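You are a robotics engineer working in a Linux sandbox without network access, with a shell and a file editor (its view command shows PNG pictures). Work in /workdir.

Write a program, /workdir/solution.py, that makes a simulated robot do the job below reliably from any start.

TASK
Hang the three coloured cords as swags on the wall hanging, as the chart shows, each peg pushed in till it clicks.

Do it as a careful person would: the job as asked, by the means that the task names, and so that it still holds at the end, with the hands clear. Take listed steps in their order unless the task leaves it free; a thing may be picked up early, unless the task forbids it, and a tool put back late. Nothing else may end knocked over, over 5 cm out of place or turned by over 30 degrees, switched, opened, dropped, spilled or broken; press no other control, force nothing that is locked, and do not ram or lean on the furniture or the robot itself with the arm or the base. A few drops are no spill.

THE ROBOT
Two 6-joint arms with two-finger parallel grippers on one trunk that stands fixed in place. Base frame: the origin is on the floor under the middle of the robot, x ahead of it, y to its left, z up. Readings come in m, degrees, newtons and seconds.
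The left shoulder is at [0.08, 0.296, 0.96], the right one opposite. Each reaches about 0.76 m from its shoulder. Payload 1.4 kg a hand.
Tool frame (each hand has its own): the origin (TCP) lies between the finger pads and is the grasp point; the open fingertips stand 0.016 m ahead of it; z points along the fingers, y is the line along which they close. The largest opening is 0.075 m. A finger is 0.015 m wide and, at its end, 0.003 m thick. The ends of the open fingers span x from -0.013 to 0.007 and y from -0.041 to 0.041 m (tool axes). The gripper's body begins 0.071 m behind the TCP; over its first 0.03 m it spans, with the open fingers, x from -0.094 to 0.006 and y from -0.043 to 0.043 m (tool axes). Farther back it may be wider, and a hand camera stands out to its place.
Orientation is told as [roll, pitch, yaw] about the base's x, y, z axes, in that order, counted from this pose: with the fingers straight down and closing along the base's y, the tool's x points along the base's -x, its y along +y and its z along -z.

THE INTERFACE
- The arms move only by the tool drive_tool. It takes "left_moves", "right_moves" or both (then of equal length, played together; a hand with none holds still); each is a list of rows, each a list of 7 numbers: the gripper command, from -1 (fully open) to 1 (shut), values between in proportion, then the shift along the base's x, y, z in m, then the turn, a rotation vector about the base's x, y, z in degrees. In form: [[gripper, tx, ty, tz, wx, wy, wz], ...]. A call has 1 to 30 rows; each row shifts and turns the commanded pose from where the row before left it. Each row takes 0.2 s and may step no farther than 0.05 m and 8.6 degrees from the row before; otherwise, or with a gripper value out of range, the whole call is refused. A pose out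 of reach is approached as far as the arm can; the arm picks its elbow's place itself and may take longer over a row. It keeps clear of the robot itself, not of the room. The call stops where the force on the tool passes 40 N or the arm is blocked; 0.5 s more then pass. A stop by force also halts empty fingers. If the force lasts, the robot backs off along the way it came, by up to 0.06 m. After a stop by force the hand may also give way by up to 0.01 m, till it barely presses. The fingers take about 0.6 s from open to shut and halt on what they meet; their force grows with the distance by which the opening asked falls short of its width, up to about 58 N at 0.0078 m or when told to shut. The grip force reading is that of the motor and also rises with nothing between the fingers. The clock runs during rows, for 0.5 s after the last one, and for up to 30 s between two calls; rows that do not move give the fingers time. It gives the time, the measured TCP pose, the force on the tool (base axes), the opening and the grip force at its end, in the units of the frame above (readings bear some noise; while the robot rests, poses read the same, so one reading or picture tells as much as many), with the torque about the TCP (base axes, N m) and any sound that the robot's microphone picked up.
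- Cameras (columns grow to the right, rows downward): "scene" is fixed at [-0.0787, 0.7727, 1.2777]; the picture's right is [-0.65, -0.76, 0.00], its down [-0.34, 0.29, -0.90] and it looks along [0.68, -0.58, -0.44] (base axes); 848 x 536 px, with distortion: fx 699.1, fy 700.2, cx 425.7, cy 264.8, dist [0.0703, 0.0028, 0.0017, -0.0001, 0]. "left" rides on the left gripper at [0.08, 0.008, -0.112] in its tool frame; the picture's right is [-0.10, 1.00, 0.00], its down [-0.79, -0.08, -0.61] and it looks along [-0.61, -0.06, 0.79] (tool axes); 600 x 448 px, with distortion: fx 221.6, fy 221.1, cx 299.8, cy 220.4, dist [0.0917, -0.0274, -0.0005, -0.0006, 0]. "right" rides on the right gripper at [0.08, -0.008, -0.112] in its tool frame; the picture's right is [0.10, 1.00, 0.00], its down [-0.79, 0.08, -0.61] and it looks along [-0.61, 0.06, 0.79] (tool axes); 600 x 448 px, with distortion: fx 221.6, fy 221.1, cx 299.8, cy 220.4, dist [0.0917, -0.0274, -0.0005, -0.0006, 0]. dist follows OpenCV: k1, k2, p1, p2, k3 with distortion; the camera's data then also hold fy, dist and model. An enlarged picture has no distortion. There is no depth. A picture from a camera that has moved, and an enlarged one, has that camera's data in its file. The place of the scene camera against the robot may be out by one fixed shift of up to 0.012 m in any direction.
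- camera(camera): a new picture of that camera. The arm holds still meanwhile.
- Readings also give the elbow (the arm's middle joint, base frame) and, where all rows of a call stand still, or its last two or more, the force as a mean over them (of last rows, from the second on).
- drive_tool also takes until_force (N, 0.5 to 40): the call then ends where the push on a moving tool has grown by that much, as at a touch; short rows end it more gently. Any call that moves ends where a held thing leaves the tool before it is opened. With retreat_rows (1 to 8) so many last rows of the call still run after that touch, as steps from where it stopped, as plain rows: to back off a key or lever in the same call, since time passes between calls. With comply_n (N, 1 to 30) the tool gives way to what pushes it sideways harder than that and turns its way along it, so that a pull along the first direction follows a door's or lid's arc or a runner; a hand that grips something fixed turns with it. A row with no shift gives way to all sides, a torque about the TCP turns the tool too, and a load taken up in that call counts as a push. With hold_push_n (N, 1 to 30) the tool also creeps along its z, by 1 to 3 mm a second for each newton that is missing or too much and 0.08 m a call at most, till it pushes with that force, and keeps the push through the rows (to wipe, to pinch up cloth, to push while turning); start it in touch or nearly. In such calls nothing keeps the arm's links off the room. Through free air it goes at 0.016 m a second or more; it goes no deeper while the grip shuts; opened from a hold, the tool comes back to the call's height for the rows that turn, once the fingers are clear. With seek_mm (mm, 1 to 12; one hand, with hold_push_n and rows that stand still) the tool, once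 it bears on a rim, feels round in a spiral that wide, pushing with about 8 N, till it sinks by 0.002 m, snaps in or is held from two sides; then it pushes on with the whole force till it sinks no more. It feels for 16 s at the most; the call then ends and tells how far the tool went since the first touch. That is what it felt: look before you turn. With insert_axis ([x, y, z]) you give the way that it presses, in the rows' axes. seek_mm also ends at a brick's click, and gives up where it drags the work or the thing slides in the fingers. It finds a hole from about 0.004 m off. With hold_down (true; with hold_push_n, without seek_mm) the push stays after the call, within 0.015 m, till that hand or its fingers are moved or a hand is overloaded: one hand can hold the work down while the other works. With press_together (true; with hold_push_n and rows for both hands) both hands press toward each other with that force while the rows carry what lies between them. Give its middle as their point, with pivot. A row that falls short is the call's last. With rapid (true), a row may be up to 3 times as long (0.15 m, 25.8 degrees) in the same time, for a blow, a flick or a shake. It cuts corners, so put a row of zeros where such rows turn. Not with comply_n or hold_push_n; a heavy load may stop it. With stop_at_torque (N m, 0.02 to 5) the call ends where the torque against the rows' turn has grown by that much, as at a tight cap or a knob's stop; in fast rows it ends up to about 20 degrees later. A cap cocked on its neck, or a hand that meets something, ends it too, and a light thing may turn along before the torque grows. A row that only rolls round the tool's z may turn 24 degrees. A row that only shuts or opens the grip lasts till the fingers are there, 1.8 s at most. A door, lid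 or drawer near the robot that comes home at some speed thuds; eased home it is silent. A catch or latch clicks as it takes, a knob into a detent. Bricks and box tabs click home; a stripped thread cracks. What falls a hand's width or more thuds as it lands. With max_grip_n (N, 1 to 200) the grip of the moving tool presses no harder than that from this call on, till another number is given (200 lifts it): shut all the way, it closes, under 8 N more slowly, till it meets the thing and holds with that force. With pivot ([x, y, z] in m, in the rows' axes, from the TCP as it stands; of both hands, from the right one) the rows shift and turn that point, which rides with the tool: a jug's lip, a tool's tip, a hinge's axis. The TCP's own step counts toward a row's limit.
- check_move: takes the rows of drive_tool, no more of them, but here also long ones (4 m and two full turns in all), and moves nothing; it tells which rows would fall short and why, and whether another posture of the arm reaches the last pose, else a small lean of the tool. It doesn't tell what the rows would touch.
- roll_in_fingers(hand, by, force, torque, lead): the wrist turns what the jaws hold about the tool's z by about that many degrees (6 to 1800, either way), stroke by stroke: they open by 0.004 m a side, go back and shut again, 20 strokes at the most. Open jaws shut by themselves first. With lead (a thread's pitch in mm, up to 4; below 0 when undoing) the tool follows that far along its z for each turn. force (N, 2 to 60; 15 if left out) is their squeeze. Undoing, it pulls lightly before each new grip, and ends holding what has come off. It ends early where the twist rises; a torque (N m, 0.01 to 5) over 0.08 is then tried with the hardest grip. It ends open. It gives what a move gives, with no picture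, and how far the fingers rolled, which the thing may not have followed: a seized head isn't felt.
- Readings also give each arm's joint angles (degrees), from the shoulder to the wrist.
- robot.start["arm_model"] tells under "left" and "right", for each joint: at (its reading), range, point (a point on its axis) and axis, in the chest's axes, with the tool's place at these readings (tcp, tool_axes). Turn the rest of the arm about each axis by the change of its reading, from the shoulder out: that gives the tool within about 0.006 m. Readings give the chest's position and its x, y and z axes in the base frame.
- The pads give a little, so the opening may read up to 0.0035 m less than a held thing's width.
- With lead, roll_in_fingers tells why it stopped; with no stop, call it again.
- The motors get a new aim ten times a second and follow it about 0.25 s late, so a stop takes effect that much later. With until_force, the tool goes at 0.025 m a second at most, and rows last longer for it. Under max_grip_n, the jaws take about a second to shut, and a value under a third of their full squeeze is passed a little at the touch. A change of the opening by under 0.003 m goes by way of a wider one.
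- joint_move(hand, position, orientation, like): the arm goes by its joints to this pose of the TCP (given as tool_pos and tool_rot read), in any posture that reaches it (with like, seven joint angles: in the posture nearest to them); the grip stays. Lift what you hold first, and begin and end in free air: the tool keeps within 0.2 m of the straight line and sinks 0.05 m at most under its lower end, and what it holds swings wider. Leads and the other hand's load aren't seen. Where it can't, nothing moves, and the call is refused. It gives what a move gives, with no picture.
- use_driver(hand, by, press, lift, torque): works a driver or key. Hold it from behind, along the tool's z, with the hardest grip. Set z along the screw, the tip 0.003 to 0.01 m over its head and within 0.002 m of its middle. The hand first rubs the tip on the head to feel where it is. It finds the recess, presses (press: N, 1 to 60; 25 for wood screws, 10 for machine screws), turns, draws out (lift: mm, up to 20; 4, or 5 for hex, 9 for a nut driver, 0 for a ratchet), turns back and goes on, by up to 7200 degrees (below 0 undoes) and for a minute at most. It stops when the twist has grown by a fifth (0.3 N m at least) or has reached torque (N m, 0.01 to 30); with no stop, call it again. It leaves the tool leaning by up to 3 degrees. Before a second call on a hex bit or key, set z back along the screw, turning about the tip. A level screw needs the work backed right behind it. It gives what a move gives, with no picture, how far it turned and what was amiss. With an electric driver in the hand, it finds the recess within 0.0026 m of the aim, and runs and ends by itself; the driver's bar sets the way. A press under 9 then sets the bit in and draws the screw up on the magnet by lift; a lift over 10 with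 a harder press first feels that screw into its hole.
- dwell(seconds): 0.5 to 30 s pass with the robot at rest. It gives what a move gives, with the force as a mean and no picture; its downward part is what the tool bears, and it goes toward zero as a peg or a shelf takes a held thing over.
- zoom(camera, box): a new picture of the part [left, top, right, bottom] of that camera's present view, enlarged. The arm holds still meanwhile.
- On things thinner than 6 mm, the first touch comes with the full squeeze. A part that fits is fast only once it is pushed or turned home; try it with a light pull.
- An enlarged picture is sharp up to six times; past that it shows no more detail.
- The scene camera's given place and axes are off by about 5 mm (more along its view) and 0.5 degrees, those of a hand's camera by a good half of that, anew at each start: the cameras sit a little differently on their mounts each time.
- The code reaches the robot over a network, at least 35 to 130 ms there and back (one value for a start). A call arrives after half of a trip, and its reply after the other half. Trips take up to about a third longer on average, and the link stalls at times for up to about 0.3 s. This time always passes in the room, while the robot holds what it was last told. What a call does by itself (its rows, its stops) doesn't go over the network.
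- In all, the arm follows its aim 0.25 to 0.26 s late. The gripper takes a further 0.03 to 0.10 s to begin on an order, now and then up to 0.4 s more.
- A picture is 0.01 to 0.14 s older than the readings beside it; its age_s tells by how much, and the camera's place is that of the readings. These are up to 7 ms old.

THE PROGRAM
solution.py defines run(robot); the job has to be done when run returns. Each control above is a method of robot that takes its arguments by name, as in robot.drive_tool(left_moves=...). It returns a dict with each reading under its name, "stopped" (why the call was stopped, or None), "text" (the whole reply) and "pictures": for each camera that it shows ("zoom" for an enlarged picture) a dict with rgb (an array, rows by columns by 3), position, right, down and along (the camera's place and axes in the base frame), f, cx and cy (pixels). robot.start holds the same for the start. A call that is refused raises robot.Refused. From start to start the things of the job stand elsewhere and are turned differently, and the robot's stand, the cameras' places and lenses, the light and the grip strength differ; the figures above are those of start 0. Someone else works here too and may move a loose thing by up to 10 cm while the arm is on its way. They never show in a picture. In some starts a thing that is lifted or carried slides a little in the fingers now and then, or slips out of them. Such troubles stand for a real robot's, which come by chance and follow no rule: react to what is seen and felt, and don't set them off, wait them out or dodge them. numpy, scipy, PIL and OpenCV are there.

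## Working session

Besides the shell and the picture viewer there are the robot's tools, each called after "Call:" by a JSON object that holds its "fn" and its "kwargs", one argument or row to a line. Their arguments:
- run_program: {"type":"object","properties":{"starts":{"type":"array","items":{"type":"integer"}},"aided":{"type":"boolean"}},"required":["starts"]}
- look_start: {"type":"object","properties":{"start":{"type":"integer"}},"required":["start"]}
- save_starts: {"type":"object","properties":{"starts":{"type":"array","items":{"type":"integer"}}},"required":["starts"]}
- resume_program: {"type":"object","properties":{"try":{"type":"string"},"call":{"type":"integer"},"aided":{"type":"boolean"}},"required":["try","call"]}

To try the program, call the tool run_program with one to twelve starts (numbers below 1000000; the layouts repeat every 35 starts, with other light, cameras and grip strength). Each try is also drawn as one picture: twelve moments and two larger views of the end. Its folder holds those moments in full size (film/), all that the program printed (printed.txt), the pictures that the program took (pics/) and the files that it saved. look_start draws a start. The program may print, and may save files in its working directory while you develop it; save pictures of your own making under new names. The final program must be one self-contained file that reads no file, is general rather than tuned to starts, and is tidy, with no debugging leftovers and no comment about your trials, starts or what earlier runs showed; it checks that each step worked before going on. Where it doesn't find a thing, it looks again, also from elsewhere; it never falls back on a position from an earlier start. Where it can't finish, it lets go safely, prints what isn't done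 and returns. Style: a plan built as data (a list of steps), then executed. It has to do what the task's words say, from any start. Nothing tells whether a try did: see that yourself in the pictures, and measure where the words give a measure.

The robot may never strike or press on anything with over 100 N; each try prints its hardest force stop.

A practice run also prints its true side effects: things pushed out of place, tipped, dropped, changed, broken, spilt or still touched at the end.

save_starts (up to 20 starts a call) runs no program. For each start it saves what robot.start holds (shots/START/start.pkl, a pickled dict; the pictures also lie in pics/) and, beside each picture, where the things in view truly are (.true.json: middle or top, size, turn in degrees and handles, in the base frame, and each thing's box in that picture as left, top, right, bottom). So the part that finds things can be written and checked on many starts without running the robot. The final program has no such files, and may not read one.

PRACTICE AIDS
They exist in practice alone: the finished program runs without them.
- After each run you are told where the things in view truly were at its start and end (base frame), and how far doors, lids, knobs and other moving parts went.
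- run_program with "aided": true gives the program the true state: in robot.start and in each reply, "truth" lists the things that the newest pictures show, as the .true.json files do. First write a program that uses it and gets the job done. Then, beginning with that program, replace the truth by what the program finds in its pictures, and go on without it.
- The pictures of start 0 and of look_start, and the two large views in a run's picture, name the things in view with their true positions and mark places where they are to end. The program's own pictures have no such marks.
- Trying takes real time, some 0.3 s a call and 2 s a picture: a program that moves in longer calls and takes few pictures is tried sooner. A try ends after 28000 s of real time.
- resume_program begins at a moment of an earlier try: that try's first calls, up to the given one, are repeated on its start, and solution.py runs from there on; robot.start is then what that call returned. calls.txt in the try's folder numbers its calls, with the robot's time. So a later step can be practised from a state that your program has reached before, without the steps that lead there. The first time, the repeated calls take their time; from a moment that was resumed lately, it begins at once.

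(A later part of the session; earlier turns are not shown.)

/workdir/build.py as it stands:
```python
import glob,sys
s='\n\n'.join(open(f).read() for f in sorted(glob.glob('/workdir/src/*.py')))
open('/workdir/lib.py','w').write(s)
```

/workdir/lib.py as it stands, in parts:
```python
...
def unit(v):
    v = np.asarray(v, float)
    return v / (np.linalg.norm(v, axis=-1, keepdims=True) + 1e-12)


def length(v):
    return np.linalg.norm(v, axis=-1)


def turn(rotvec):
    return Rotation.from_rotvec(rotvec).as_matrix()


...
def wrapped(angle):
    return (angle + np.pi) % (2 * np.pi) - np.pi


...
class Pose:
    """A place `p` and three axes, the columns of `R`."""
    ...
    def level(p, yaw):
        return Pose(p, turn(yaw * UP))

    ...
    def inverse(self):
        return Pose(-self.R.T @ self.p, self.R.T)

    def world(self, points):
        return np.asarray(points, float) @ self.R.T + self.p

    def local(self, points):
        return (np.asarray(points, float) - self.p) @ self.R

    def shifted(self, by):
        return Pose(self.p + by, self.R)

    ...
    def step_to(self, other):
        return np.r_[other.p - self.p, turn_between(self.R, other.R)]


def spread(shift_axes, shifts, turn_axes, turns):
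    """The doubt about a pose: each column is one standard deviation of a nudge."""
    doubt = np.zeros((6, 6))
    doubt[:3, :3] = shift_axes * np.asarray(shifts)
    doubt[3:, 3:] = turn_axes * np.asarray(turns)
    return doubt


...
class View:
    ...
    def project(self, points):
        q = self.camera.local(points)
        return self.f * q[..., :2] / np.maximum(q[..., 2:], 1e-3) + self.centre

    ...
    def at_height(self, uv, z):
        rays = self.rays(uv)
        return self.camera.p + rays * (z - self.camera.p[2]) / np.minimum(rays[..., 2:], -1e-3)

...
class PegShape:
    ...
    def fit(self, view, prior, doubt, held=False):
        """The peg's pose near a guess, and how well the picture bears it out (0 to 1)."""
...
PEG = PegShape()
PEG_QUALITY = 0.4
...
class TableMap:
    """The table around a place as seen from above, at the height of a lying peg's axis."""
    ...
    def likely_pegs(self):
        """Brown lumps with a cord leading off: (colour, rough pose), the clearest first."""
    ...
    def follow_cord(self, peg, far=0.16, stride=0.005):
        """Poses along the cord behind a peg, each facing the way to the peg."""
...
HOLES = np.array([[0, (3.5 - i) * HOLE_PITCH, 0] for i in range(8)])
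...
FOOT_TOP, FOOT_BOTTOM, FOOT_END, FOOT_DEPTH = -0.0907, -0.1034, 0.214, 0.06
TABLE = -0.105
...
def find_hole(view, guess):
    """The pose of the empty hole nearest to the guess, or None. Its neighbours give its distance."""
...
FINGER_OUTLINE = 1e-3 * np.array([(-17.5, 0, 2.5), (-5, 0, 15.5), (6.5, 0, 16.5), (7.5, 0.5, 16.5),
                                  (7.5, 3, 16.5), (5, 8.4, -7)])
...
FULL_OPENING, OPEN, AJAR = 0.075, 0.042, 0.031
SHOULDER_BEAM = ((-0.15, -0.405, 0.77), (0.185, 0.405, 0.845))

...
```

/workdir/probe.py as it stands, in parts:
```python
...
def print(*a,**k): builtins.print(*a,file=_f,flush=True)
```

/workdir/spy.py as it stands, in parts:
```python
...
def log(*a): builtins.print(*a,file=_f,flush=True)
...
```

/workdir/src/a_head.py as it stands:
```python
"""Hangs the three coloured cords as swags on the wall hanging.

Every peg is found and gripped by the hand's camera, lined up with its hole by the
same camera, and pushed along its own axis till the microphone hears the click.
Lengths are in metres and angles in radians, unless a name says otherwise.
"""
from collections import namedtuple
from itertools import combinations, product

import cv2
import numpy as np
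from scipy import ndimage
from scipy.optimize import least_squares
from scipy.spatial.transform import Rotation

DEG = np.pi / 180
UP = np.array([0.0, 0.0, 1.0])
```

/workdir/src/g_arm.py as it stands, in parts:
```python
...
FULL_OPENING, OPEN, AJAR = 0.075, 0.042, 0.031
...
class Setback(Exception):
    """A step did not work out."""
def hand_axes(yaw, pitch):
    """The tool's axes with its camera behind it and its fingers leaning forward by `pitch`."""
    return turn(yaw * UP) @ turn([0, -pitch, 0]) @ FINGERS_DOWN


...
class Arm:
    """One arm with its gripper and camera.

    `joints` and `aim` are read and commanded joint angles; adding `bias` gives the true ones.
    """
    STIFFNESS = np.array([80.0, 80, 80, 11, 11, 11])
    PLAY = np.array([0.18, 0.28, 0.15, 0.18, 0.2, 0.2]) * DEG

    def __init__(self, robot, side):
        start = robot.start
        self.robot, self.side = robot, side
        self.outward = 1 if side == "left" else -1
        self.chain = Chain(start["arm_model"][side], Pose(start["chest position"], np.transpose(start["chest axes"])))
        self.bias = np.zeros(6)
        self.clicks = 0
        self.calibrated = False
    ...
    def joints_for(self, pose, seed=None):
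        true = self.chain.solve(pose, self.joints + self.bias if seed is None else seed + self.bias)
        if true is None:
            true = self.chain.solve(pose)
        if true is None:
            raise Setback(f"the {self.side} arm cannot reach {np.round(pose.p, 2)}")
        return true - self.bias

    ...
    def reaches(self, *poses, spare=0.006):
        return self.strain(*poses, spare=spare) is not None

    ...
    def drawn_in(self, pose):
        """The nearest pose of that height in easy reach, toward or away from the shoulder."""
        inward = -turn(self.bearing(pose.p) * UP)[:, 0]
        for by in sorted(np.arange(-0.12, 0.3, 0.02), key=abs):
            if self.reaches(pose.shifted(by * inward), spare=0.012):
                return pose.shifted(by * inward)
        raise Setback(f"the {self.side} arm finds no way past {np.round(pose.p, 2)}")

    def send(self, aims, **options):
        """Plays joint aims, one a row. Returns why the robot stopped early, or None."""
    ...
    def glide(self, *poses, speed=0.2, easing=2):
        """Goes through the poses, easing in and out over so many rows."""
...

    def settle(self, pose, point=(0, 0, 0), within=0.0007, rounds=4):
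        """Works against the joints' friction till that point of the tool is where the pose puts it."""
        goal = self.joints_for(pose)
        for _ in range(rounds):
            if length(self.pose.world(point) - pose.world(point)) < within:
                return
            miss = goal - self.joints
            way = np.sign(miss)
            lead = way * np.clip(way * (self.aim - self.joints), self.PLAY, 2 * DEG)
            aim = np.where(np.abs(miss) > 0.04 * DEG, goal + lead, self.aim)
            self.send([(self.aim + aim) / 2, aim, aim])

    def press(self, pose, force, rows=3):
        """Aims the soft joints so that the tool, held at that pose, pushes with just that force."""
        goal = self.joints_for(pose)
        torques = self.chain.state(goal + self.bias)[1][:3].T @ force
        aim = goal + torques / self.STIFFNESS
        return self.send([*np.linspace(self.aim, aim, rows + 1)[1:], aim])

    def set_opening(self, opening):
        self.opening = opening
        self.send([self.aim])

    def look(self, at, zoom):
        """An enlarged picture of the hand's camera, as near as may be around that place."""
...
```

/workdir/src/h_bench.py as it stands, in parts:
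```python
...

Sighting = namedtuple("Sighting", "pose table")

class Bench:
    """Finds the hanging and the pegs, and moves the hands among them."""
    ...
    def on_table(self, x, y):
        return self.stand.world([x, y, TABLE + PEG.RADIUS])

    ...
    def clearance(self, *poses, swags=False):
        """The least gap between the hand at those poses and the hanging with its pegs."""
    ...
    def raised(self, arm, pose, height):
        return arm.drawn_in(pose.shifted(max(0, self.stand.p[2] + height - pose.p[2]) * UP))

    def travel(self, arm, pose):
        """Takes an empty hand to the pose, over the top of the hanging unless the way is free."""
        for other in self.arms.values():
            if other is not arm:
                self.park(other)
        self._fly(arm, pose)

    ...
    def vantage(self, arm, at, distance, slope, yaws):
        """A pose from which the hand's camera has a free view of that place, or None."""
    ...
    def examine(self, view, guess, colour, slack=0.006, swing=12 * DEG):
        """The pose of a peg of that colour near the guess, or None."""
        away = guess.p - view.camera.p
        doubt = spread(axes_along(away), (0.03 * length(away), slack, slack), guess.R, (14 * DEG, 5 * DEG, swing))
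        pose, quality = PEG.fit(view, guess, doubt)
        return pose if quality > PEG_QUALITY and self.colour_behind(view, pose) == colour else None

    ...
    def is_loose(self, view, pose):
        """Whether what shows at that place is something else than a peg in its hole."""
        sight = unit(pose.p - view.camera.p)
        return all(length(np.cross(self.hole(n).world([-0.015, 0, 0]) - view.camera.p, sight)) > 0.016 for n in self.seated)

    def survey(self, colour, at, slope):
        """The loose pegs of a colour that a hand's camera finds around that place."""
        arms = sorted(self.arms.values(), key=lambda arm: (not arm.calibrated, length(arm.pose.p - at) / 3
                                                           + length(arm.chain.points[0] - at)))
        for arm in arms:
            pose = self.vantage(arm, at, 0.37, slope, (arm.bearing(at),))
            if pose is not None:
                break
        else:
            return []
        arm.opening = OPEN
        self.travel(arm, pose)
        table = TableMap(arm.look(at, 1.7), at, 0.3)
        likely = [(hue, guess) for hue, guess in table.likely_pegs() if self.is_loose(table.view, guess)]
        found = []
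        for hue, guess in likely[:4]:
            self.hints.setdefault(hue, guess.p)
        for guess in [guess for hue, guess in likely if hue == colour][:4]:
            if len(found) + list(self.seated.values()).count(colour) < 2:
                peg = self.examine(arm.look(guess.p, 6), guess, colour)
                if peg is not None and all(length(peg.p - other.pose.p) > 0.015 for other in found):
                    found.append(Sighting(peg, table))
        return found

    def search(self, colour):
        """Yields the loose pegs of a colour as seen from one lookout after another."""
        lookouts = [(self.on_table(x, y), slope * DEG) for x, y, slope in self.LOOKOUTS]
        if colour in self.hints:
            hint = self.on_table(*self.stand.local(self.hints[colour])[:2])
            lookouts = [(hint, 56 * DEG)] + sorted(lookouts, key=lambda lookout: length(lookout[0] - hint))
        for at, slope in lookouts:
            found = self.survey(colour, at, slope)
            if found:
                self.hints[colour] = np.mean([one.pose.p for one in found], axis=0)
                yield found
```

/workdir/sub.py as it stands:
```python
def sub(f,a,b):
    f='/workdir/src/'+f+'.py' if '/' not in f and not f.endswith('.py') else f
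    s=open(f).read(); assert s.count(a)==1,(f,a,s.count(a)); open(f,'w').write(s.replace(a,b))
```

View /workdir/v/a.png

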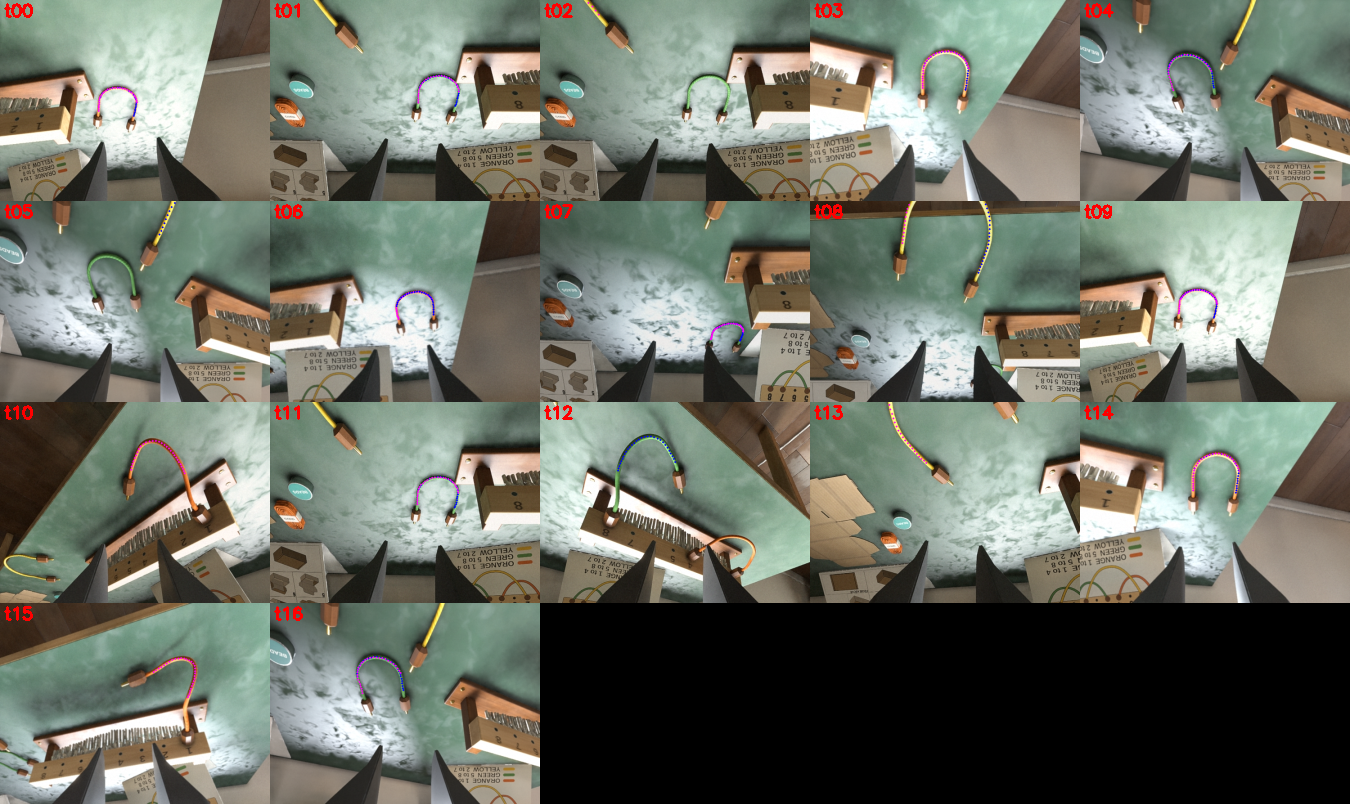

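```bash
cd /workdir && python3 - <<'E'
from sub import sub
s=open('src/h_bench.py').read()
i=s.index('    def survey(')
s=s[:i]+'''    def survey(self, colour, at, slope):
        """The loose pegs of a colour that a hand's camera finds around that place."""
        arms = sorted(self.arms.values(), key=lambda arm: (not arm.calibrated, length(arm.pose.p - at) / 3
                                                           + length(arm.chain.points[0] - at)))
        for arm, steeper in product(arms, (0, 12, 24, -12)):
            pose = self.vantage(arm, at, 0.37, min(slope + steeper * DEG, 82 * DEG), (arm.bearing(at),))
            if pose is not None:
                break
        else:
            return []
        arm.opening = OPEN
        self.travel(arm, pose)
        table = TableMap(arm.look(at, 1.7), at, 0.3)
        likely = [(hue, guess) for hue, guess in table.likely_pegs() if self.is_loose(table.view, guess)]
        for hue, guess in likely[:4]:
            self.hints.setdefault(hue, guess.p)
        found = []
        for guess in [guess for hue, guess in likely if hue == colour][:4]:
            peg = self.examine(arm.look(guess.p, 6), guess, colour) if len(found) < self.loose_count(colour) else None
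            if peg is not None and all(length(peg.p - other.peg.p) > 0.015 for other in found):
                mapped = Pose.level(table.view.at_height(table.view.project(peg.p), at[2]), peg.yaw)
                trail = [mapped.inverse() @ spot for spot in table.follow_cord(mapped)]
                found.append(Sighting(Pose.level(peg.p, peg.yaw), trail))
        return found

    def loose_count(self, colour):
        return 2 - list(self.seated.values()).count(colour)

    def search(self, colour):
        """The loose pegs of a colour, looked for from one place after another."""
        lookouts = [(self.on_table(x, y), slope * DEG) for x, y, slope in self.LOOKOUTS]
        if colour in self.hints:
            hint = self.on_table(*self.stand.local(self.hints[colour])[:2])
            lookouts = [(hint, 56 * DEG)] + sorted(lookouts, key=lambda lookout: length(lookout[0] - hint))
        for at, slope in lookouts:
            found = self.survey(colour, at, slope)
            if found:
                self.hints[colour] = np.mean([seen.peg.world([-0.03, 0, 0]) for seen in found], axis=0)
                middle = self.on_table(*self.stand.local(self.hints[colour])[:2])
                if len(found) < self.loose_count(colour) or length(middle - at) > 0.12:
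                    return max(self.survey(colour, middle, 60 * DEG), found, key=len)
                return found
        raise Setback(f"no loose {colour} peg is to be seen")
'''
s=s.replace('Sighting = namedtuple("Sighting", "pose table")','''# A peg that lies on the table, and poses along its cord in the peg's own axes.
Sighting = namedtuple("Sighting", "peg trail")''')
open('src/h_bench.py','w').write(s)

s=open('src/g_arm.py').read()
i=s.index('    def settle('); j=s.index('    def press(')
s=s[:i]+'''    def nudge(self, point, place):
        """Shifts the aim by what that point of the tool lacks of the place, which overcomes the joints' friction."""
        aim = self.joints_for(self.chain.pose(self.aim + self.bias).shifted(place - self.pose.world(point)))
        return self.send([(self.aim + aim) / 2, aim])

    def settle(self, pose, point=(0, 0, 0), within=0.001, rounds=3):
        for _ in range(rounds):
            if length(self.pose.world(point) - pose.world(point)) > within:
                self.nudge(point, pose.world(point))

'''+s[j:]
s=s.replace("    PLAY = np.array([0.18, 0.28, 0.15, 0.18, 0.2, 0.2]) * DEG\n","")
open('src/g_arm.py','w').write(s)
E
cat > src/i_job.py <<'E'
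# ---------------------------------------------------------------- handling

Cord = namedtuple("Cord", "colour holes length")
CHART = (Cord("orange", (1, 4), 0.2), Cord("green", (5, 8), 0.2), Cord("yellow", (2, 7), 0.3))

HOVER = 0.055 * UP
WORKING_PITCHES = np.array([40, 44, 47]) * DEG
FINGER_FRONT = 1e-3 * np.array([(-5, 0, 15.5), (-27, 0, -7.5)])


def note(*_):
    pass


def grip_on(peg, pitch=WORKING_PITCHES[0], about=0.0):
    """The tool's pose with its pads beside a lying peg's head and its fingertips just over the table."""
    axes = hand_axes(peg.yaw + about, pitch)
    place = Pose.level(peg.p, peg.yaw).world([-0.0085, 0, 0]) - axes @ [0, 0, 0.008]
    place[2] = peg.p[2] - PEG.RADIUS + 0.0015 - (FINGER_OUTLINE @ axes[2]).min()
    return Pose(place, axes)


USUAL_HOLD = grip_on(Pose((0, 0, 0))).inverse()


def bringing(held, goal):
    """The tool's pose that puts the held peg's middle and axis at the goal's, with the jaws along the goal's y."""
    along = held.R[:, 0]
    up = unit(np.cross(along, [0, 1, 0]))
    up *= -np.sign(up[2])
    return goal @ Pose(held.p, np.column_stack([along, np.cross(up, along), up])).inverse()


def presenting(held, hole, depth, lower=0.0):
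    """The tool's pose with the held peg's tip so deep in the hole."""
    return bringing(held, hole @ Pose([depth - PEG.TIP, 0, -lower]))


def inward(cord, number):
    """Whether the cord's other hole lies to the left (1) or to the right (-1) of this one."""
    return np.sign(2 * number - sum(cord.holes))


class Job:
    """The steps of the work. Each raises Setback where it finds that it has not worked."""
    HOME = PEG.TIP - PEG.SHOULDER
    LEANS = (0 * DEG, 45 * DEG)

    def __init__(self, robot):
        self.bench = Bench(robot)
        self.moved = None

    # ---- choosing

    def workers(self):
        return [arm for arm in self.bench.arms.values() if arm.calibrated]

    def free_holes(self, cord):
        return [number for number in cord.holes if number not in self.bench.seated]

    def hole_for(self, cord, seen):
        """The cords keep their bend, so they only hang well with the left end in the left hole."""
        free = self.free_holes(cord)
        if self.moved and self.moved[0] in free and length(self.moved[1] - seen.peg.p) < 0.035:
            return self.moved[0]
        return free[-1] if sum(spot.p[1] for spot in seen.trail) > 0 else free[0]

    def lean(self, cord, number, second):
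        """The turn of a peg about its pin that makes the cord's bend point downward."""
        return Pose((0, 0, 0), turn([-inward(cord, number) * self.LEANS[second], 0, 0]))

    def tail_place(self, cord, first):
        """Where the cord's other peg is to lie while the first goes into that hole, in the hanging's axes."""
        side = inward(cord, first)
        x, y, yaw = (np.interp(cord.length, (0.2, 0.3), ends) for ends in ((-0.08, -0.085), (0.08, 0.115), (45, 30)))
        return Pose.level([x, HOLES[first - 1, 1] + side * y, TABLE + PEG.RADIUS], side * yaw * DEG)

    def laying_way(self, cord, first):
        """Poses of the held peg that let the hanging one touch down and tip over into its place."""
        tail = self.tail_place(cord, first)
        axes = turn(inward(cord, first) * 20 * DEG * UP) @ turn([0, -25 * DEG, 0])
        touch = Pose(tail.world([PEG.TIP, 0, cord.length + 0.048]) + 0.05 * axes[:, 0] * [1, 1, 0], axes)
        tipped = Pose.level(touch.p - 0.075 * tail.R[:, 0] - 0.11 * UP, touch.yaw)
        return [self.bench.stand @ pose for pose in (touch.shifted(0.04 * UP), touch, tipped)]

    def effort(self, arm, tool):
        """How awkward it is to come down to that pose over the table; infinite where it can't be done."""
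        strain = arm.strain(tool, tool.shifted(HOVER))
        gap = self.bench.clearance(*(tool.shifted(up * HOVER) for up in np.linspace(0, 3, 10)))
        if strain is None or gap < 0.003:
            return np.inf
        return strain ** 4 + 20 * max(0, 0.03 - gap) + 0.5 * (not arm.reaches(tool, spare=0.015))

    def hole_effort(self, arm, cord, number, second):
        """How awkward it is to serve that hole, and the cord's other one if that is still to come."""
        hole = self.bench.hole(number) @ self.lean(cord, number, second)
        poses = [presenting(USUAL_HOLD, hole, depth) for depth in (-0.04, 0.03)]
        poses += [bringing(USUAL_HOLD, pose) for pose in self.laying_way(cord, number) if not second]
        strain = arm.strain(*poses)
        if strain is None or second:
            return np.inf if strain is None else strain ** 4
        tail = self.bench.stand @ self.tail_place(cord, number)
        grips = [grip_on(Pose.level(tail.p, tail.yaw + off * DEG)) for off in (-20, 0, 20)]
        return strain ** 4 + min(np.mean([min(3, self.effort(one, grip)) for grip in grips])
                                 + self.hole_effort(one, cord, sum(cord.holes) - number, True) for one in self.workers())

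    # ---- taking a peg

    def choose(self, cord, sightings):
        free = self.free_holes(cord)
        ends = [(seen, self.hole_for(cord, seen)) for seen in sightings]
        later = {(arm, number): self.hole_effort(arm, cord, number, len(free) == 1)
                 for arm, number in product(self.workers(), free)}
        ways = [(later[arm, number] + self.effort(arm, grip_on(seen.peg, pitch)) + 3 * pitch, arm, number, seen.peg, pitch)
                for (seen, number), arm, pitch in product(ends, self.workers(), WORKING_PITCHES)]
        return ends, later, min(ways, key=lambda way: way[0])

    def take_peg(self, cord):
        """Grips a loose peg of the cord from behind. Returns the arm and the hole that it is for."""
        for _ in range(4):
            ends, later, (effort, arm, number, peg, pitch) = self.choose(cord, self.bench.search(cord.colour))
            note("way", round(effort - 3 * pitch, 2), arm.side, number, self.bench.stand.local(peg.p), round(peg.yaw / DEG), round(pitch / DEG))
            if np.isfinite(effort):
                self.grip(arm, cord, peg, pitch)
                self.check_hold(arm)
                return arm, number
            self.rearrange(cord, *self.plan_shift(cord, ends, later))
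        raise Setback(f"no {cord.colour} peg lies so that it can be taken")

    def grip(self, arm, cord, peg, pitch, about=0.0):
        """Comes down on the peg, looking at it again on the way, and shuts the fingers on its head."""
        bench = self.bench
        arm.opening = OPEN
        bench.travel(arm, grip_on(peg, pitch, about).shifted(HOVER))
        peg = bench.examine(arm.look(peg.p, 3), peg, cord.colour, 0.008, 6 * DEG)
        if peg is None:
            raise Setback(f"the {cord.colour} peg is no longer where it was seen")
        for _ in range(2):
            tool = grip_on(peg, pitch, about)
            arm.glide(tool.shifted((arm.pose.p - tool.p)[2] * 0.6 * UP), tool.shifted(0.001 * UP), speed=0.08)
            arm.settle(tool, rounds=2)
            seen = bench.examine(arm.look(peg.p, 5), peg, cord.colour, 0.003, 5 * DEG)
            note("grip miss", seen and grip_on(seen, pitch, about).p - arm.pose.p, arm.force / 1000)
            peg = seen or peg
            if length(grip_on(peg, pitch, about).p - arm.pose.p) < 0.004:
                break
        arm.set_opening(0.0)
        if abs(arm.width - 2 * PEG.RADIUS) > 0.0035:
            raise Setback(f"the fingers did not get the {cord.colour} peg")
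        arm.held = arm.pose.inverse() @ peg
        arm.held.p[1] = 0
        arm.glide(arm.pose.shifted(0.03 * UP), speed=0.08)

    def pinch(self, arm, cord, tool):
        """Takes hold of the cord itself."""
        arm.opening = OPEN
        self.bench.travel(arm, tool.shifted(HOVER))
        arm.glide(tool.shifted(-0.005 * UP), speed=0.06)
        arm.set_opening(0.0)
        note("pinch", arm.width, arm.force / 1000)
        if not 0.002 < arm.width < 0.009:
            raise Setback(f"the fingers did not get the {cord.colour} cord")

    def check_hold(self, arm):
        """Looks how the peg sits in the fingers."""
        guess = arm.pose @ arm.held
        view = arm.look(guess.p, 6)
        for wider in (1, 2.5):
            doubt = spread(guess.R, (0.004 * wider, 0.0015, 0.003 * wider), guess.R, np.array([3, 6, 2]) * wider * DEG)
            peg, quality = PEG.fit(view, guess, doubt, held=True)
            if quality > PEG_QUALITY:
                arm.held = arm.pose.inverse() @ peg
                return
        raise Setback("the peg does not show between the fingers")

    # ---- moving a peg that lies badly

    def resting_places(self, cord, peg, number):
        """Places on the table to which that peg could be shifted, the nearest first."""
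        stand = self.bench.stand
        if len(self.free_holes(cord)) == 1:
            return [stand @ self.tail_place(cord, sum(cord.holes) - number)]
        places = [Pose.level([*stand.world([x, y, 0])[:2], peg.p[2]], stand.yaw + yaw * DEG)
                  for x, y, yaw in product(np.arange(-0.07, 0.18, 0.04), np.arange(-0.38, 0.39, 0.04), range(-40, 41, 20))
                  if abs(y) > FOOT_END + 0.04 or (x < -0.05 and all(abs(y - HOLES[n - 1, 1]) > 0.07 for n in self.bench.seated))]
        return sorted(places, key=lambda place: self.distance(peg, place))

    @staticmethod
    def distance(peg, place):
        return length(place.p - peg.p) + 0.06 * abs(wrapped(place.yaw - peg.yaw))

    def plan_shift(self, cord, ends, later):
        """The least move that takes a peg to where an arm can grip it for its hole."""
        shifts = []
        for seen, number in ends:
            takers = [arm for arm in self.workers() if np.isfinite(later[arm, number])]
            spots = [Pose((0, 0, 0))] + seen.trail[4:13:2]
            holds = [(self.effort(arm, grip_on(seen.peg @ spot, pitch * DEG, about)) + 30 * length(spot.p), arm, spot, pitch * DEG, about)
                     for arm, spot, pitch, about in product(self.workers(), spots, (-20, 0, 20, 35, 46), (0, np.pi))]
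            holds = sorted((hold for hold in holds if np.isfinite(hold[0])), key=lambda hold: hold[0])[:20]
            places = (place for place in self.resting_places(cord, seen.peg, number)
                      if any(self.effort(arm, grip_on(place @ Pose([0.015, 0, 0]))) < 0.5 for arm in takers))
            for place in islice(places, 8):
                shifts += [(effort + self.effort(arm, grip_on(place @ spot, pitch, about)) + 10 * self.distance(seen.peg, place),
                            arm, number, seen.peg, place, spot, pitch, about) for effort, arm, spot, pitch, about in holds]
        best = min(shifts, key=lambda shift: shift[0], default=[np.inf])
        if not np.isfinite(best[0]):
            raise Setback(f"the {cord.colour} cord lies where no hand gets at it")
        return best[1:]

    def rearrange(self, cord, arm, number, peg, place, spot, pitch, about):
        """Shifts a peg over the table, by its head or by a spot of the cord behind it."""
        stand = self.bench.stand
        note("shift", arm.side, number, stand.local(peg.p), round(peg.yaw / DEG), stand.local(place.p), round(place.yaw / DEG), spot.p, round(pitch / DEG), round(about))
        start, end = (grip_on(pose @ spot, pitch, about) for pose in (peg, place))
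        if length(spot.p):
            self.pinch(arm, cord, start)
        else:
            self.grip(arm, cord, peg, pitch, about)
        self.moved, self.bench.hints[cord.colour] = (number, place.p), place.p
        bearing = arm.bearing(place.p)
        yaws = [bearing + wrapped((pose @ spot).yaw + about - bearing) for pose in (peg, place)]
        way = [Pose(at, hand_axes(yaw, pitch)) for at, yaw in zip(np.linspace(start.p, end.p, 9), np.linspace(*yaws, 9))]
        for height in (0.025, 0.08, 0.16):
            if self.bench.clearance(*(pose.shifted(height * UP) for pose in way)) > 0.003:
                break
        arm.glide(*(pose.shifted(height * UP) for pose in way), end.shifted(0.002 * UP), speed=0.08)
        self.let_go(arm)

    # ---- carrying

    def carry_cord(self, arm, cord, number):
        """Lifts the cord clear, takes it round the hanging's end and lays its other peg ready."""
        stand = self.bench.stand
        over, *down = self.laying_way(cord, number)
        peg, end = stand.inverse() @ arm.pose @ arm.held, stand.inverse() @ over
        past = np.sign(peg.p[1]) * max(abs(peg.p[1]), FOOT_END + 0.06) if peg.p[0] > -0.02 else peg.p[1]
        way = [arm.drawn_in(bringing(arm.held, stand @ Pose([x, y, end.p[2]], end.R)))
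               for x, y in ((peg.p[0], past), (end.p[0], past), end.p[:2])]
        arm.glide(self.bench.raised(arm, arm.pose, 0.06), way[0], speed=0.1, easing=5)
        arm.glide(*way[1:], speed=0.1, easing=6)
        arm.glide(*(bringing(arm.held, pose) for pose in down), presenting(arm.held, self.bench.hole(number), -0.02),
                  speed=0.07, easing=3)
        self.bench.hints[cord.colour] = stand.world(self.tail_place(cord, number).p)

    def carry_end(self, arm, number):
        """Lifts the second peg over the swags to its hole."""
        hole, peg = self.bench.hole(number), arm.pose @ arm.held
        lifted = Pose.level([*peg.p[:2], hole.p[2] + 0.02], peg.yaw + wrapped(hole.yaw - peg.yaw) / 2)
        arm.glide(bringing(arm.held, lifted), presenting(arm.held, hole, -0.03, -0.02), speed=0.1)

    # ---- pushing in

    def line_up(self, arm, hole, lean):
        """Holds the peg just under its hole, where the camera sees both. Returns the hole's pose."""
        seen = None
        for lower in (0.011, 0.018, 0.011, 0.025, 0.011):
            tool = presenting(arm.held, hole @ lean, -0.014, 0.011 if seen else lower)
            arm.glide(tool, speed=0.1)
            arm.settle(tool, rounds=1)
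            self.check_hold(arm)
            seen = find_hole(arm.look(hole.p, 3), hole)
            note("hole", seen and hole.local(seen.p))
            hole = seen or hole
            if seen and abs((hole @ lean).local((arm.pose @ arm.held).world([PEG.TIP, 0, 0]))[1]) < 0.003:
                break
        if seen is None:
            raise Setback("the hole is not to be seen")
        return hole

    def push(self, arm, hole):
        """Feeds the pin into the hole and pushes ever harder. Returns whether it clicked."""
        clicks, tip = arm.clicks, arm.held.world([PEG.TIP, 0, 0])

        def depth():
            return hole.local(arm.pose.world(tip))[0]

        arm.glide(presenting(arm.held, hole, -0.014), presenting(arm.held, hole, -0.009), speed=0.04)
        trace = [hole.local(arm.pose.world(tip))]
        for goal in (-0.006, -0.003, 0.0, 0.003, 0.006):
            arm.nudge(tip, hole.world([min(goal, depth() + 0.004), 0, 0]))
            trace.append(hole.local(arm.pose.world(tip)))
        note("feed", *trace)
        trace = []
        for force in (3, 5, 7, 9, 11, 13, 15):
            stopped = arm.press(presenting(arm.held, hole, depth() + 0.002), force * hole.R[:, 0])
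            trace += [force, hole.local(arm.pose.world(tip))]
            if stopped or arm.clicks > clicks or (force >= 5 and depth() < 0.005):
                break
        arm.press(presenting(arm.held, hole, min(depth(), self.HOME)), np.zeros(3))
        note("push", *trace[-6:], "relaxed", hole.local(arm.pose.world(tip)))
        return arm.clicks > clicks

    def seat(self, arm, cord, number):
        hole, lean = self.bench.hole(number), self.lean(cord, number, len(self.free_holes(cord)) == 1)
        for aside, above in ((0, 0), (0, 0), (0, 0.002), (0, -0.002), (0.002, 0), (-0.002, 0)):
            hole = self.line_up(arm, hole, lean)
            if arm.held.local(FINGER_FRONT)[:, 0].max() > PEG.SHOULDER:
                raise Setback("the peg sits too deep in the fingers")
            if self.push(arm, hole @ lean @ Pose([0, aside, above])):
                self.bench.seated[number] = cord.colour
                self.let_go(arm, (hole @ lean).R @ [-0.02, 0, 0.03])
                return
            arm.glide(presenting(arm.held, hole @ lean, -0.016), speed=0.04)
        raise Setback(f"the {cord.colour} peg does not click into hole {number}")

    def let_go(self, arm, away=0.0):
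        arm.held = None
        arm.set_opening(AJAR)
        arm.glide(arm.pose.shifted(away), arm.pose.shifted(away + HOVER), speed=0.1)

    def hang_end(self, cord):
        arm, number = self.take_peg(cord)
        if len(self.free_holes(cord)) == 2:
            self.carry_cord(arm, cord, number)
        else:
            self.carry_end(arm, number)
        self.seat(arm, cord, number)
E
sed -i 's/import combinations, product/import combinations, islice, product/' src/a_head.py; python3 build.py
cat > t7.py <<'E'
from dev import *; from lib import *; import time,sys
class R: pass
def truth(s):
    T={}
    for f in glob.glob(f'shots/{s}/**/*.true.json',recursive=True):
        j=json.load(open(f)); j=j if isinstance(j,list) else j.get('things',j)
        for t in j: T[(t['name'],str(t.get('centre')))]=t
    return list(T.values())
for s in range(35):
    T=truth(s); r=R(); r.start=start(s); j=Job(r); b=j.bench
    for a in b.arms.values(): a.calibrated=True
    tin=[t for t in T if t['name']=='bead tin']; m=[t for t in T if t['name']=='brown kit mailer']
    if not(tin or m): print(s,'?'); continue
    t=(tin or m)[0]; b.stand=Pose.level([*t['centre'][:2],.825],(t['yaw']+90)*DEG)@Pose([-.07,.52,0] if tin else [.01,.79,0])
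    out=f'{s} {b.stand.p[0]:.2f} {b.stand.p[1]:.2f}'
    for c in CHART:
        P=[Pose.level(t['centre'],(t['yaw']+90)*DEG) for t in T if t['name']==c.colour+' cord peg']
        if len(P)==2:
            S=[]
            for p,q in (P,P[::-1]):
                w=p.local(q.p)[1]; sg=np.sign(w); rad=abs(w)/2; st=(c.length-np.pi*rad)/2-0.005; tr=[]
                for d in np.arange(.015,.16,.005):
                    an=max(0,d-st)/rad; tr.append(Pose.level([-.024-min(d,st)-rad*np.sin(an),sg*rad*(1-np.cos(an)),0],-sg*an))
                S.append(Sighting(p,tr))
            t0=time.time(); ends,later,(e,arm,n,peg,pitch)=j.choose(c,S)
            if np.isfinite(e): out+=f' | {arm.side[0]}{n} {e-3*pitch:.1f} p{pitch/DEG:.0f}'
            else:
                try:
                    arm,n,peg,pl,spot,pitch,ab=j.plan_shift(c,ends,later); f=lambda p:(*np.rint(b.stand.local(p.p)[:2]*100).astype(int).tolist(),round((p.yaw-b.stand.yaw)/DEG))
                    out+=f' | SHIFT {arm.side[0]}{n} {f(peg)}->{f(pl)} spot{length(spot.p)*1e3:.0f} p{pitch/DEG:.0f} a{ab:.0f} {time.time()-t0:.0f}s'
                except Setback as x: out+=' | FAIL'
        else: out+=' | ?'
        for n in c.holes: b.seated[n]=c.colour
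    print(out,flush=True)
E
python3 t7.py
```

```text
0 0.51 0.21 | l1 0.1 p40 | SHIFT r8 (21, -35, -19)->(13, -34, -20) spot59 p46 a0 1s | ?
1 0.47 0.11 | l1 0.0 p40 | r8 0.1 p40 | SHIFT r7 (-10, -31, 4)->(-7, -30, 0) spot0 p-20 a0 3s
2 0.47 0.26 | l4 0.1 p40 | r8 0.1 p40 | l2 1.3 p40
3 0.47 0.06 | l1 0.0 p40 | r8 0.1 p40 | r7 1.3 p40
4 0.47 0.11 | l1 0.1 p40 | r8 0.1 p40 | r7 1.4 p40
5 0.47 0.06 | l1 0.1 p40 | FAIL | r7 1.3 p40
6 0.47 0.06 | l1 0.0 p40 | r8 0.1 p40 | l2 1.5 p40
7 0.47 -0.04 | l1 0.1 p40 | r8 0.0 p40 | r7 1.3 p40
8 0.47 0.16 | l1 0.0 p40 | r8 0.1 p40 | l2 1.7 p40
9 ?
10 ?
11 0.51 0.11 | l1 0.0 p40 | r8 0.1 p44 | l2 0.4 p40
12 0.47 0.16 | l1 0.0 p40 | r8 0.1 p40 | l2 1.3 p40
13 0.47 0.11 | l1 0.0 p40 | r8 0.1 p40 | l2 1.3 p40
14 0.47 0.21 | l4 0.1 p40 | r8 0.1 p40 | l7 1.6 p40
15 0.47 -0.04 | l1 0.1 p40 | ? | r7 1.3 p40
16 0.47 0.21 | l1 0.1 p40 | r8 0.1 p40 | l2 1.3 p40
17 0.47 -0.04 | l1 0.1 p40 | r8 0.0 p40 | r7 1.3 p40
18 0.47 0.16 | l1 0.0 p40 | r8 0.1 p40 | l2 1.5 p40
19 0.47 0.21 | l1 0.1 p40 | r8 0.1 p40 | l2 1.3 p40
20 0.51 0.16 | l1 0.0 p40 | r8 0.1 p40 | l2 0.3 p47
21 0.47 0.06 | l1 0.0 p40 | ? | r7 1.3 p40
22 0.47 0.16 | l1 0.1 p40 | r8 0.1 p40 | l2 1.3 p40
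23 0.47 -0.04 | l1 0.1 p40 | r8 0.0 p40 | ?
24 0.51 0.16 | l1 0.0 p40 | ? | l2 0.7 p40
25 0.47 -0.04 | l1 0.1 p40 | r8 0.0 p40 | SHIFT r7 (-9, -33, 13)->(-7, -34, 20) spot0 p-20 a0 2s
26 0.47 0.16 | l1 0.0 p40 | r8 0.1 p40 | l7 1.4 p40
27 0.51 0.16 | l1 0.0 p40 | FAIL | l2 0.3 p44
28 ?
29 0.47 0.11 | l1 0.0 p40 | r8 0.1 p40 | r7 1.4 p40
30 ?
31 0.51 0.21 | l1 0.1 p40 | ? | l2 0.5 p40
32 0.47 0.06 | l1 0.1 p40 | r8 0.1 p40 | r7 1.3 p40
33 0.47 -0.04 | l1 0.1 p40 | r5 0.2 p44 | r7 1.3 p40
34 0.47 0.06 | l1 0.0 p40 | ? | r7 1.3 p40
```

```bash
cd /workdir && cp solution.py stub_full.py && cat > solution.py <<'E'
import sys; sys.path.insert(0,'/workdir')
import lib, traceback
from lib import *
from spy import *
def run(robot):
    j=Job(robot); a=j.bench.arms['left']
    for y,z in ((0.0,0.738),(0.1,0.738),(0.3,0.738),(0.1,0.79)):
      for x in (0.37,0.36,0.35,0.34,0.33,0.31):
        p=Pose([x+.06,y,z],hand_axes(0,40*DEG)); s=a.pose.step_to(p)
        r=robot.check_move(left_moves=[[0,*s[:3].tolist(),*(s[3:]/DEG).tolist()],[0,-.06,0,0,0,0,0]])
        log(y,z,x,r['text'][:170].replace('\n',' '))
E
python3 - <<'E'
import re
s=open('/workdir/t7.py').read()
exec(s[:s.index('for s in range')])
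for s in (5,27):
    for t in truth(s):
        if 'peg' in t['name'] and t['name'][0]!='o' or t['name']=='bead tin': print(s,t['name'],t['centre'],t['yaw']+90)
E
```

```text
5 green cord peg [0.629, -0.118, 0.73] -38.0
5 green cord peg [0.577, -0.184, 0.73] -38.0
5 yellow cord peg [0.471, -0.225, 0.73] 24.0
5 yellow cord peg [0.526, -0.349, 0.73] 24.0
5 bead tin [0.535, -0.46, 0.73] 0.0
27 green cord peg [0.718, 0.029, 0.73] 8.0
27 green cord peg [0.73, -0.054, 0.73] 8.0
27 yellow cord peg [0.528, -0.134, 0.73] -12.0
27 yellow cord peg [0.5, -0.267, 0.73] -12.0
27 bead tin [0.585, -0.36, 0.73] 0.0
```

Call:
{"fn": "run_program", "kwargs": {
  "starts": [9],
  "aided": true
}}

```text
start 9: the program ran to its end; ended at 3 s after 24 calls; force stops 0; side effects: none; picture: runs/012_start9/film.png
truly, at the start (base frame, m): orange swag cord middle [0.546, 0.223, 0.725]; orange cord peg middle [0.627, 0.238, 0.73], turned -110.0 degrees; orange cord peg middle [0.597, 0.159, 0.73], turned -110.0 degrees; green swag cord middle [0.551, -0.282, 0.725]; green cord peg middle [0.625, -0.246, 0.73], turned -96.0 degrees; green cord peg middle [0.616, -0.329, 0.73], turned -96.0 degrees; yellow swag cord middle [0.336, -0.426, 0.724]; yellow cord peg middle [0.37, -0.32, 0.73], turned -55.0 degrees; yellow cord peg middle [0.448, -0.432, 0.73], turned -55.0 degrees
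truly, at the end (base frame, m): orange swag cord middle [0.546, 0.223, 0.725]; orange cord peg middle [0.627, 0.238, 0.73], turned -110.0 degrees; orange cord peg middle [0.597, 0.159, 0.73], turned -110.0 degrees; green swag cord middle [0.551, -0.282, 0.725]; green cord peg middle [0.625, -0.246, 0.73], turned -96.0 degrees; green cord peg middle [0.616, -0.329, 0.73], turned -96.0 degrees; yellow swag cord middle [0.336, -0.426, 0.724]; yellow cord peg middle [0.37, -0.32, 0.73], turned -55.0 degrees; yellow cord peg middle [0.448, -0.432, 0.73], turned -55.0 degrees
```

```bash
cd /workdir && cut -c1-150 runs/012_start9/log.txt
```

```text
0.0 0.738 0.37 every row is in reach
0.0 0.738 0.36 every row is in reach
0.0 0.738 0.35 every row is in reach
0.0 0.738 0.34 every row is in reach
0.0 0.738 0.33 every row is in reach
0.0 0.738 0.31 every row is in reach
0.1 0.738 0.37 every row is in reach
0.1 0.738 0.36 every row is in reach
0.1 0.738 0.35 every row is in reach
0.1 0.738 0.34 every row is in reach
0.1 0.738 0.33 every row is in reach
0.1 0.738 0.31 every row is in reach
0.3 0.738 0.37 every row is in reach
0.3 0.738 0.36 every row is in reach
0.3 0.738 0.35 every row is in reach
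0.3 0.738 0.34 every row is in reach
0.3 0.738 0.33 every row is in reach
0.3 0.738 0.31 every row is in reach
0.1 0.79 0.37 every row is in reach
0.1 0.79 0.36 every row is in reach
0.1 0.79 0.35 every row is in reach
0.1 0.79 0.34 every row is in reach
0.1 0.79 0.33 every row is in reach
0.1 0.79 0.31 left hand would fall short: row 2 (row 2: the arm would meet the robot's body; short by 0.011 m and 0.0 degrees; no clear posture reache
```

```bash
cd /workdir && cp stub_full.py solution.py && python3 - <<'E'
from sub import sub
sub('g_arm','((-0.15, -0.405, 0.77), (0.185, 0.405, 0.845))','((-0.15, -0.405, 0.81), (0.16, 0.405, 0.86))')
sub('i_job','''            spots = [Pose((0, 0, 0))] + seen.trail[4:13:2]
            holds = [(self.effort(arm, grip_on(seen.peg @ spot, pitch * DEG, about)) + 30 * length(spot.p), arm, spot, pitch * DEG, about)
                     for arm, spot, pitch, about in product(self.workers(), spots, (-20, 0, 20, 35, 46), (0, np.pi))]
            holds = sorted((hold for hold in holds if np.isfinite(hold[0])), key=lambda hold: hold[0])[:20]
''','''            spots = [Pose((0, 0, 0))] + seen.trail[2:15:2]
            holds = [(self.effort(arm, grip_on(seen.peg @ spot, pitch, about)) + 30 * length(spot.p) + 3 * np.sin(about) ** 2,
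                      arm, spot, pitch, about)
                     for arm, spot, pitch, about in product(self.workers(), spots, SHIFTING_PITCHES, SHIFTING_TURNS)]
            holds = sorted((hold for hold in holds if np.isfinite(hold[0])), key=lambda hold: hold[0])[:20]
''')
sub('i_job','''FINGER_FRONT =''','''SHIFTING_PITCHES = np.array([-20, 0, 20, 38, 47]) * DEG
SHIFTING_TURNS = np.array([0, 180, 20, -20, 35, -35, 50, -50]) * DEG
FINGER_FRONT =''')
sub('i_job','''        strain = arm.strain(tool, tool.shifted(HOVER))
        gap = self.bench.clearance(*(tool.shifted(up * HOVER) for up in np.linspace(0, 3, 10)))
        if strain is None or gap < 0.003:
''','''        gap = self.bench.clearance(*(tool.shifted(up * HOVER) for up in np.linspace(0, 3, 10)))
        strain = arm.strain(tool, tool.shifted(HOVER)) if gap > 0.003 else None
        if strain is None:
''')
sub('i_job','if abs(arm.width - 2 * PEG.RADIUS) > 0.0035:','if not -0.0035 < arm.width - 2 * PEG.RADIUS < 0.0035 + 0.03 * abs(np.sin(about)):')
E
python3 build.py; python3 t7.py | grep -v "^[0-9]* ?" | awk '/SHIFT|FAIL/ || $(NF-1)>0.6'
```

```text
0 0.51 0.21 | l1 0.1 p40 | SHIFT r8 (21, -35, -19)->(13, -34, -20) spot0 p47 a0 4s | ?
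5 0.47 0.06 | l1 0.1 p40 | SHIFT r8 (11, -24, -38)->(9, -30, -40) spot0 p20 a1 2s | r7 0.4 p40
23 0.47 -0.04 | l1 0.1 p40 | r8 0.0 p40 | ?
24 0.51 0.16 | l1 0.0 p40 | ? | l2 0.7 p40
27 0.51 0.16 | l1 0.0 p40 | SHIFT r8 (22, -21, 8)->(13, -26, 20) spot49 p47 a0 2s | l2 0.3 p44
```

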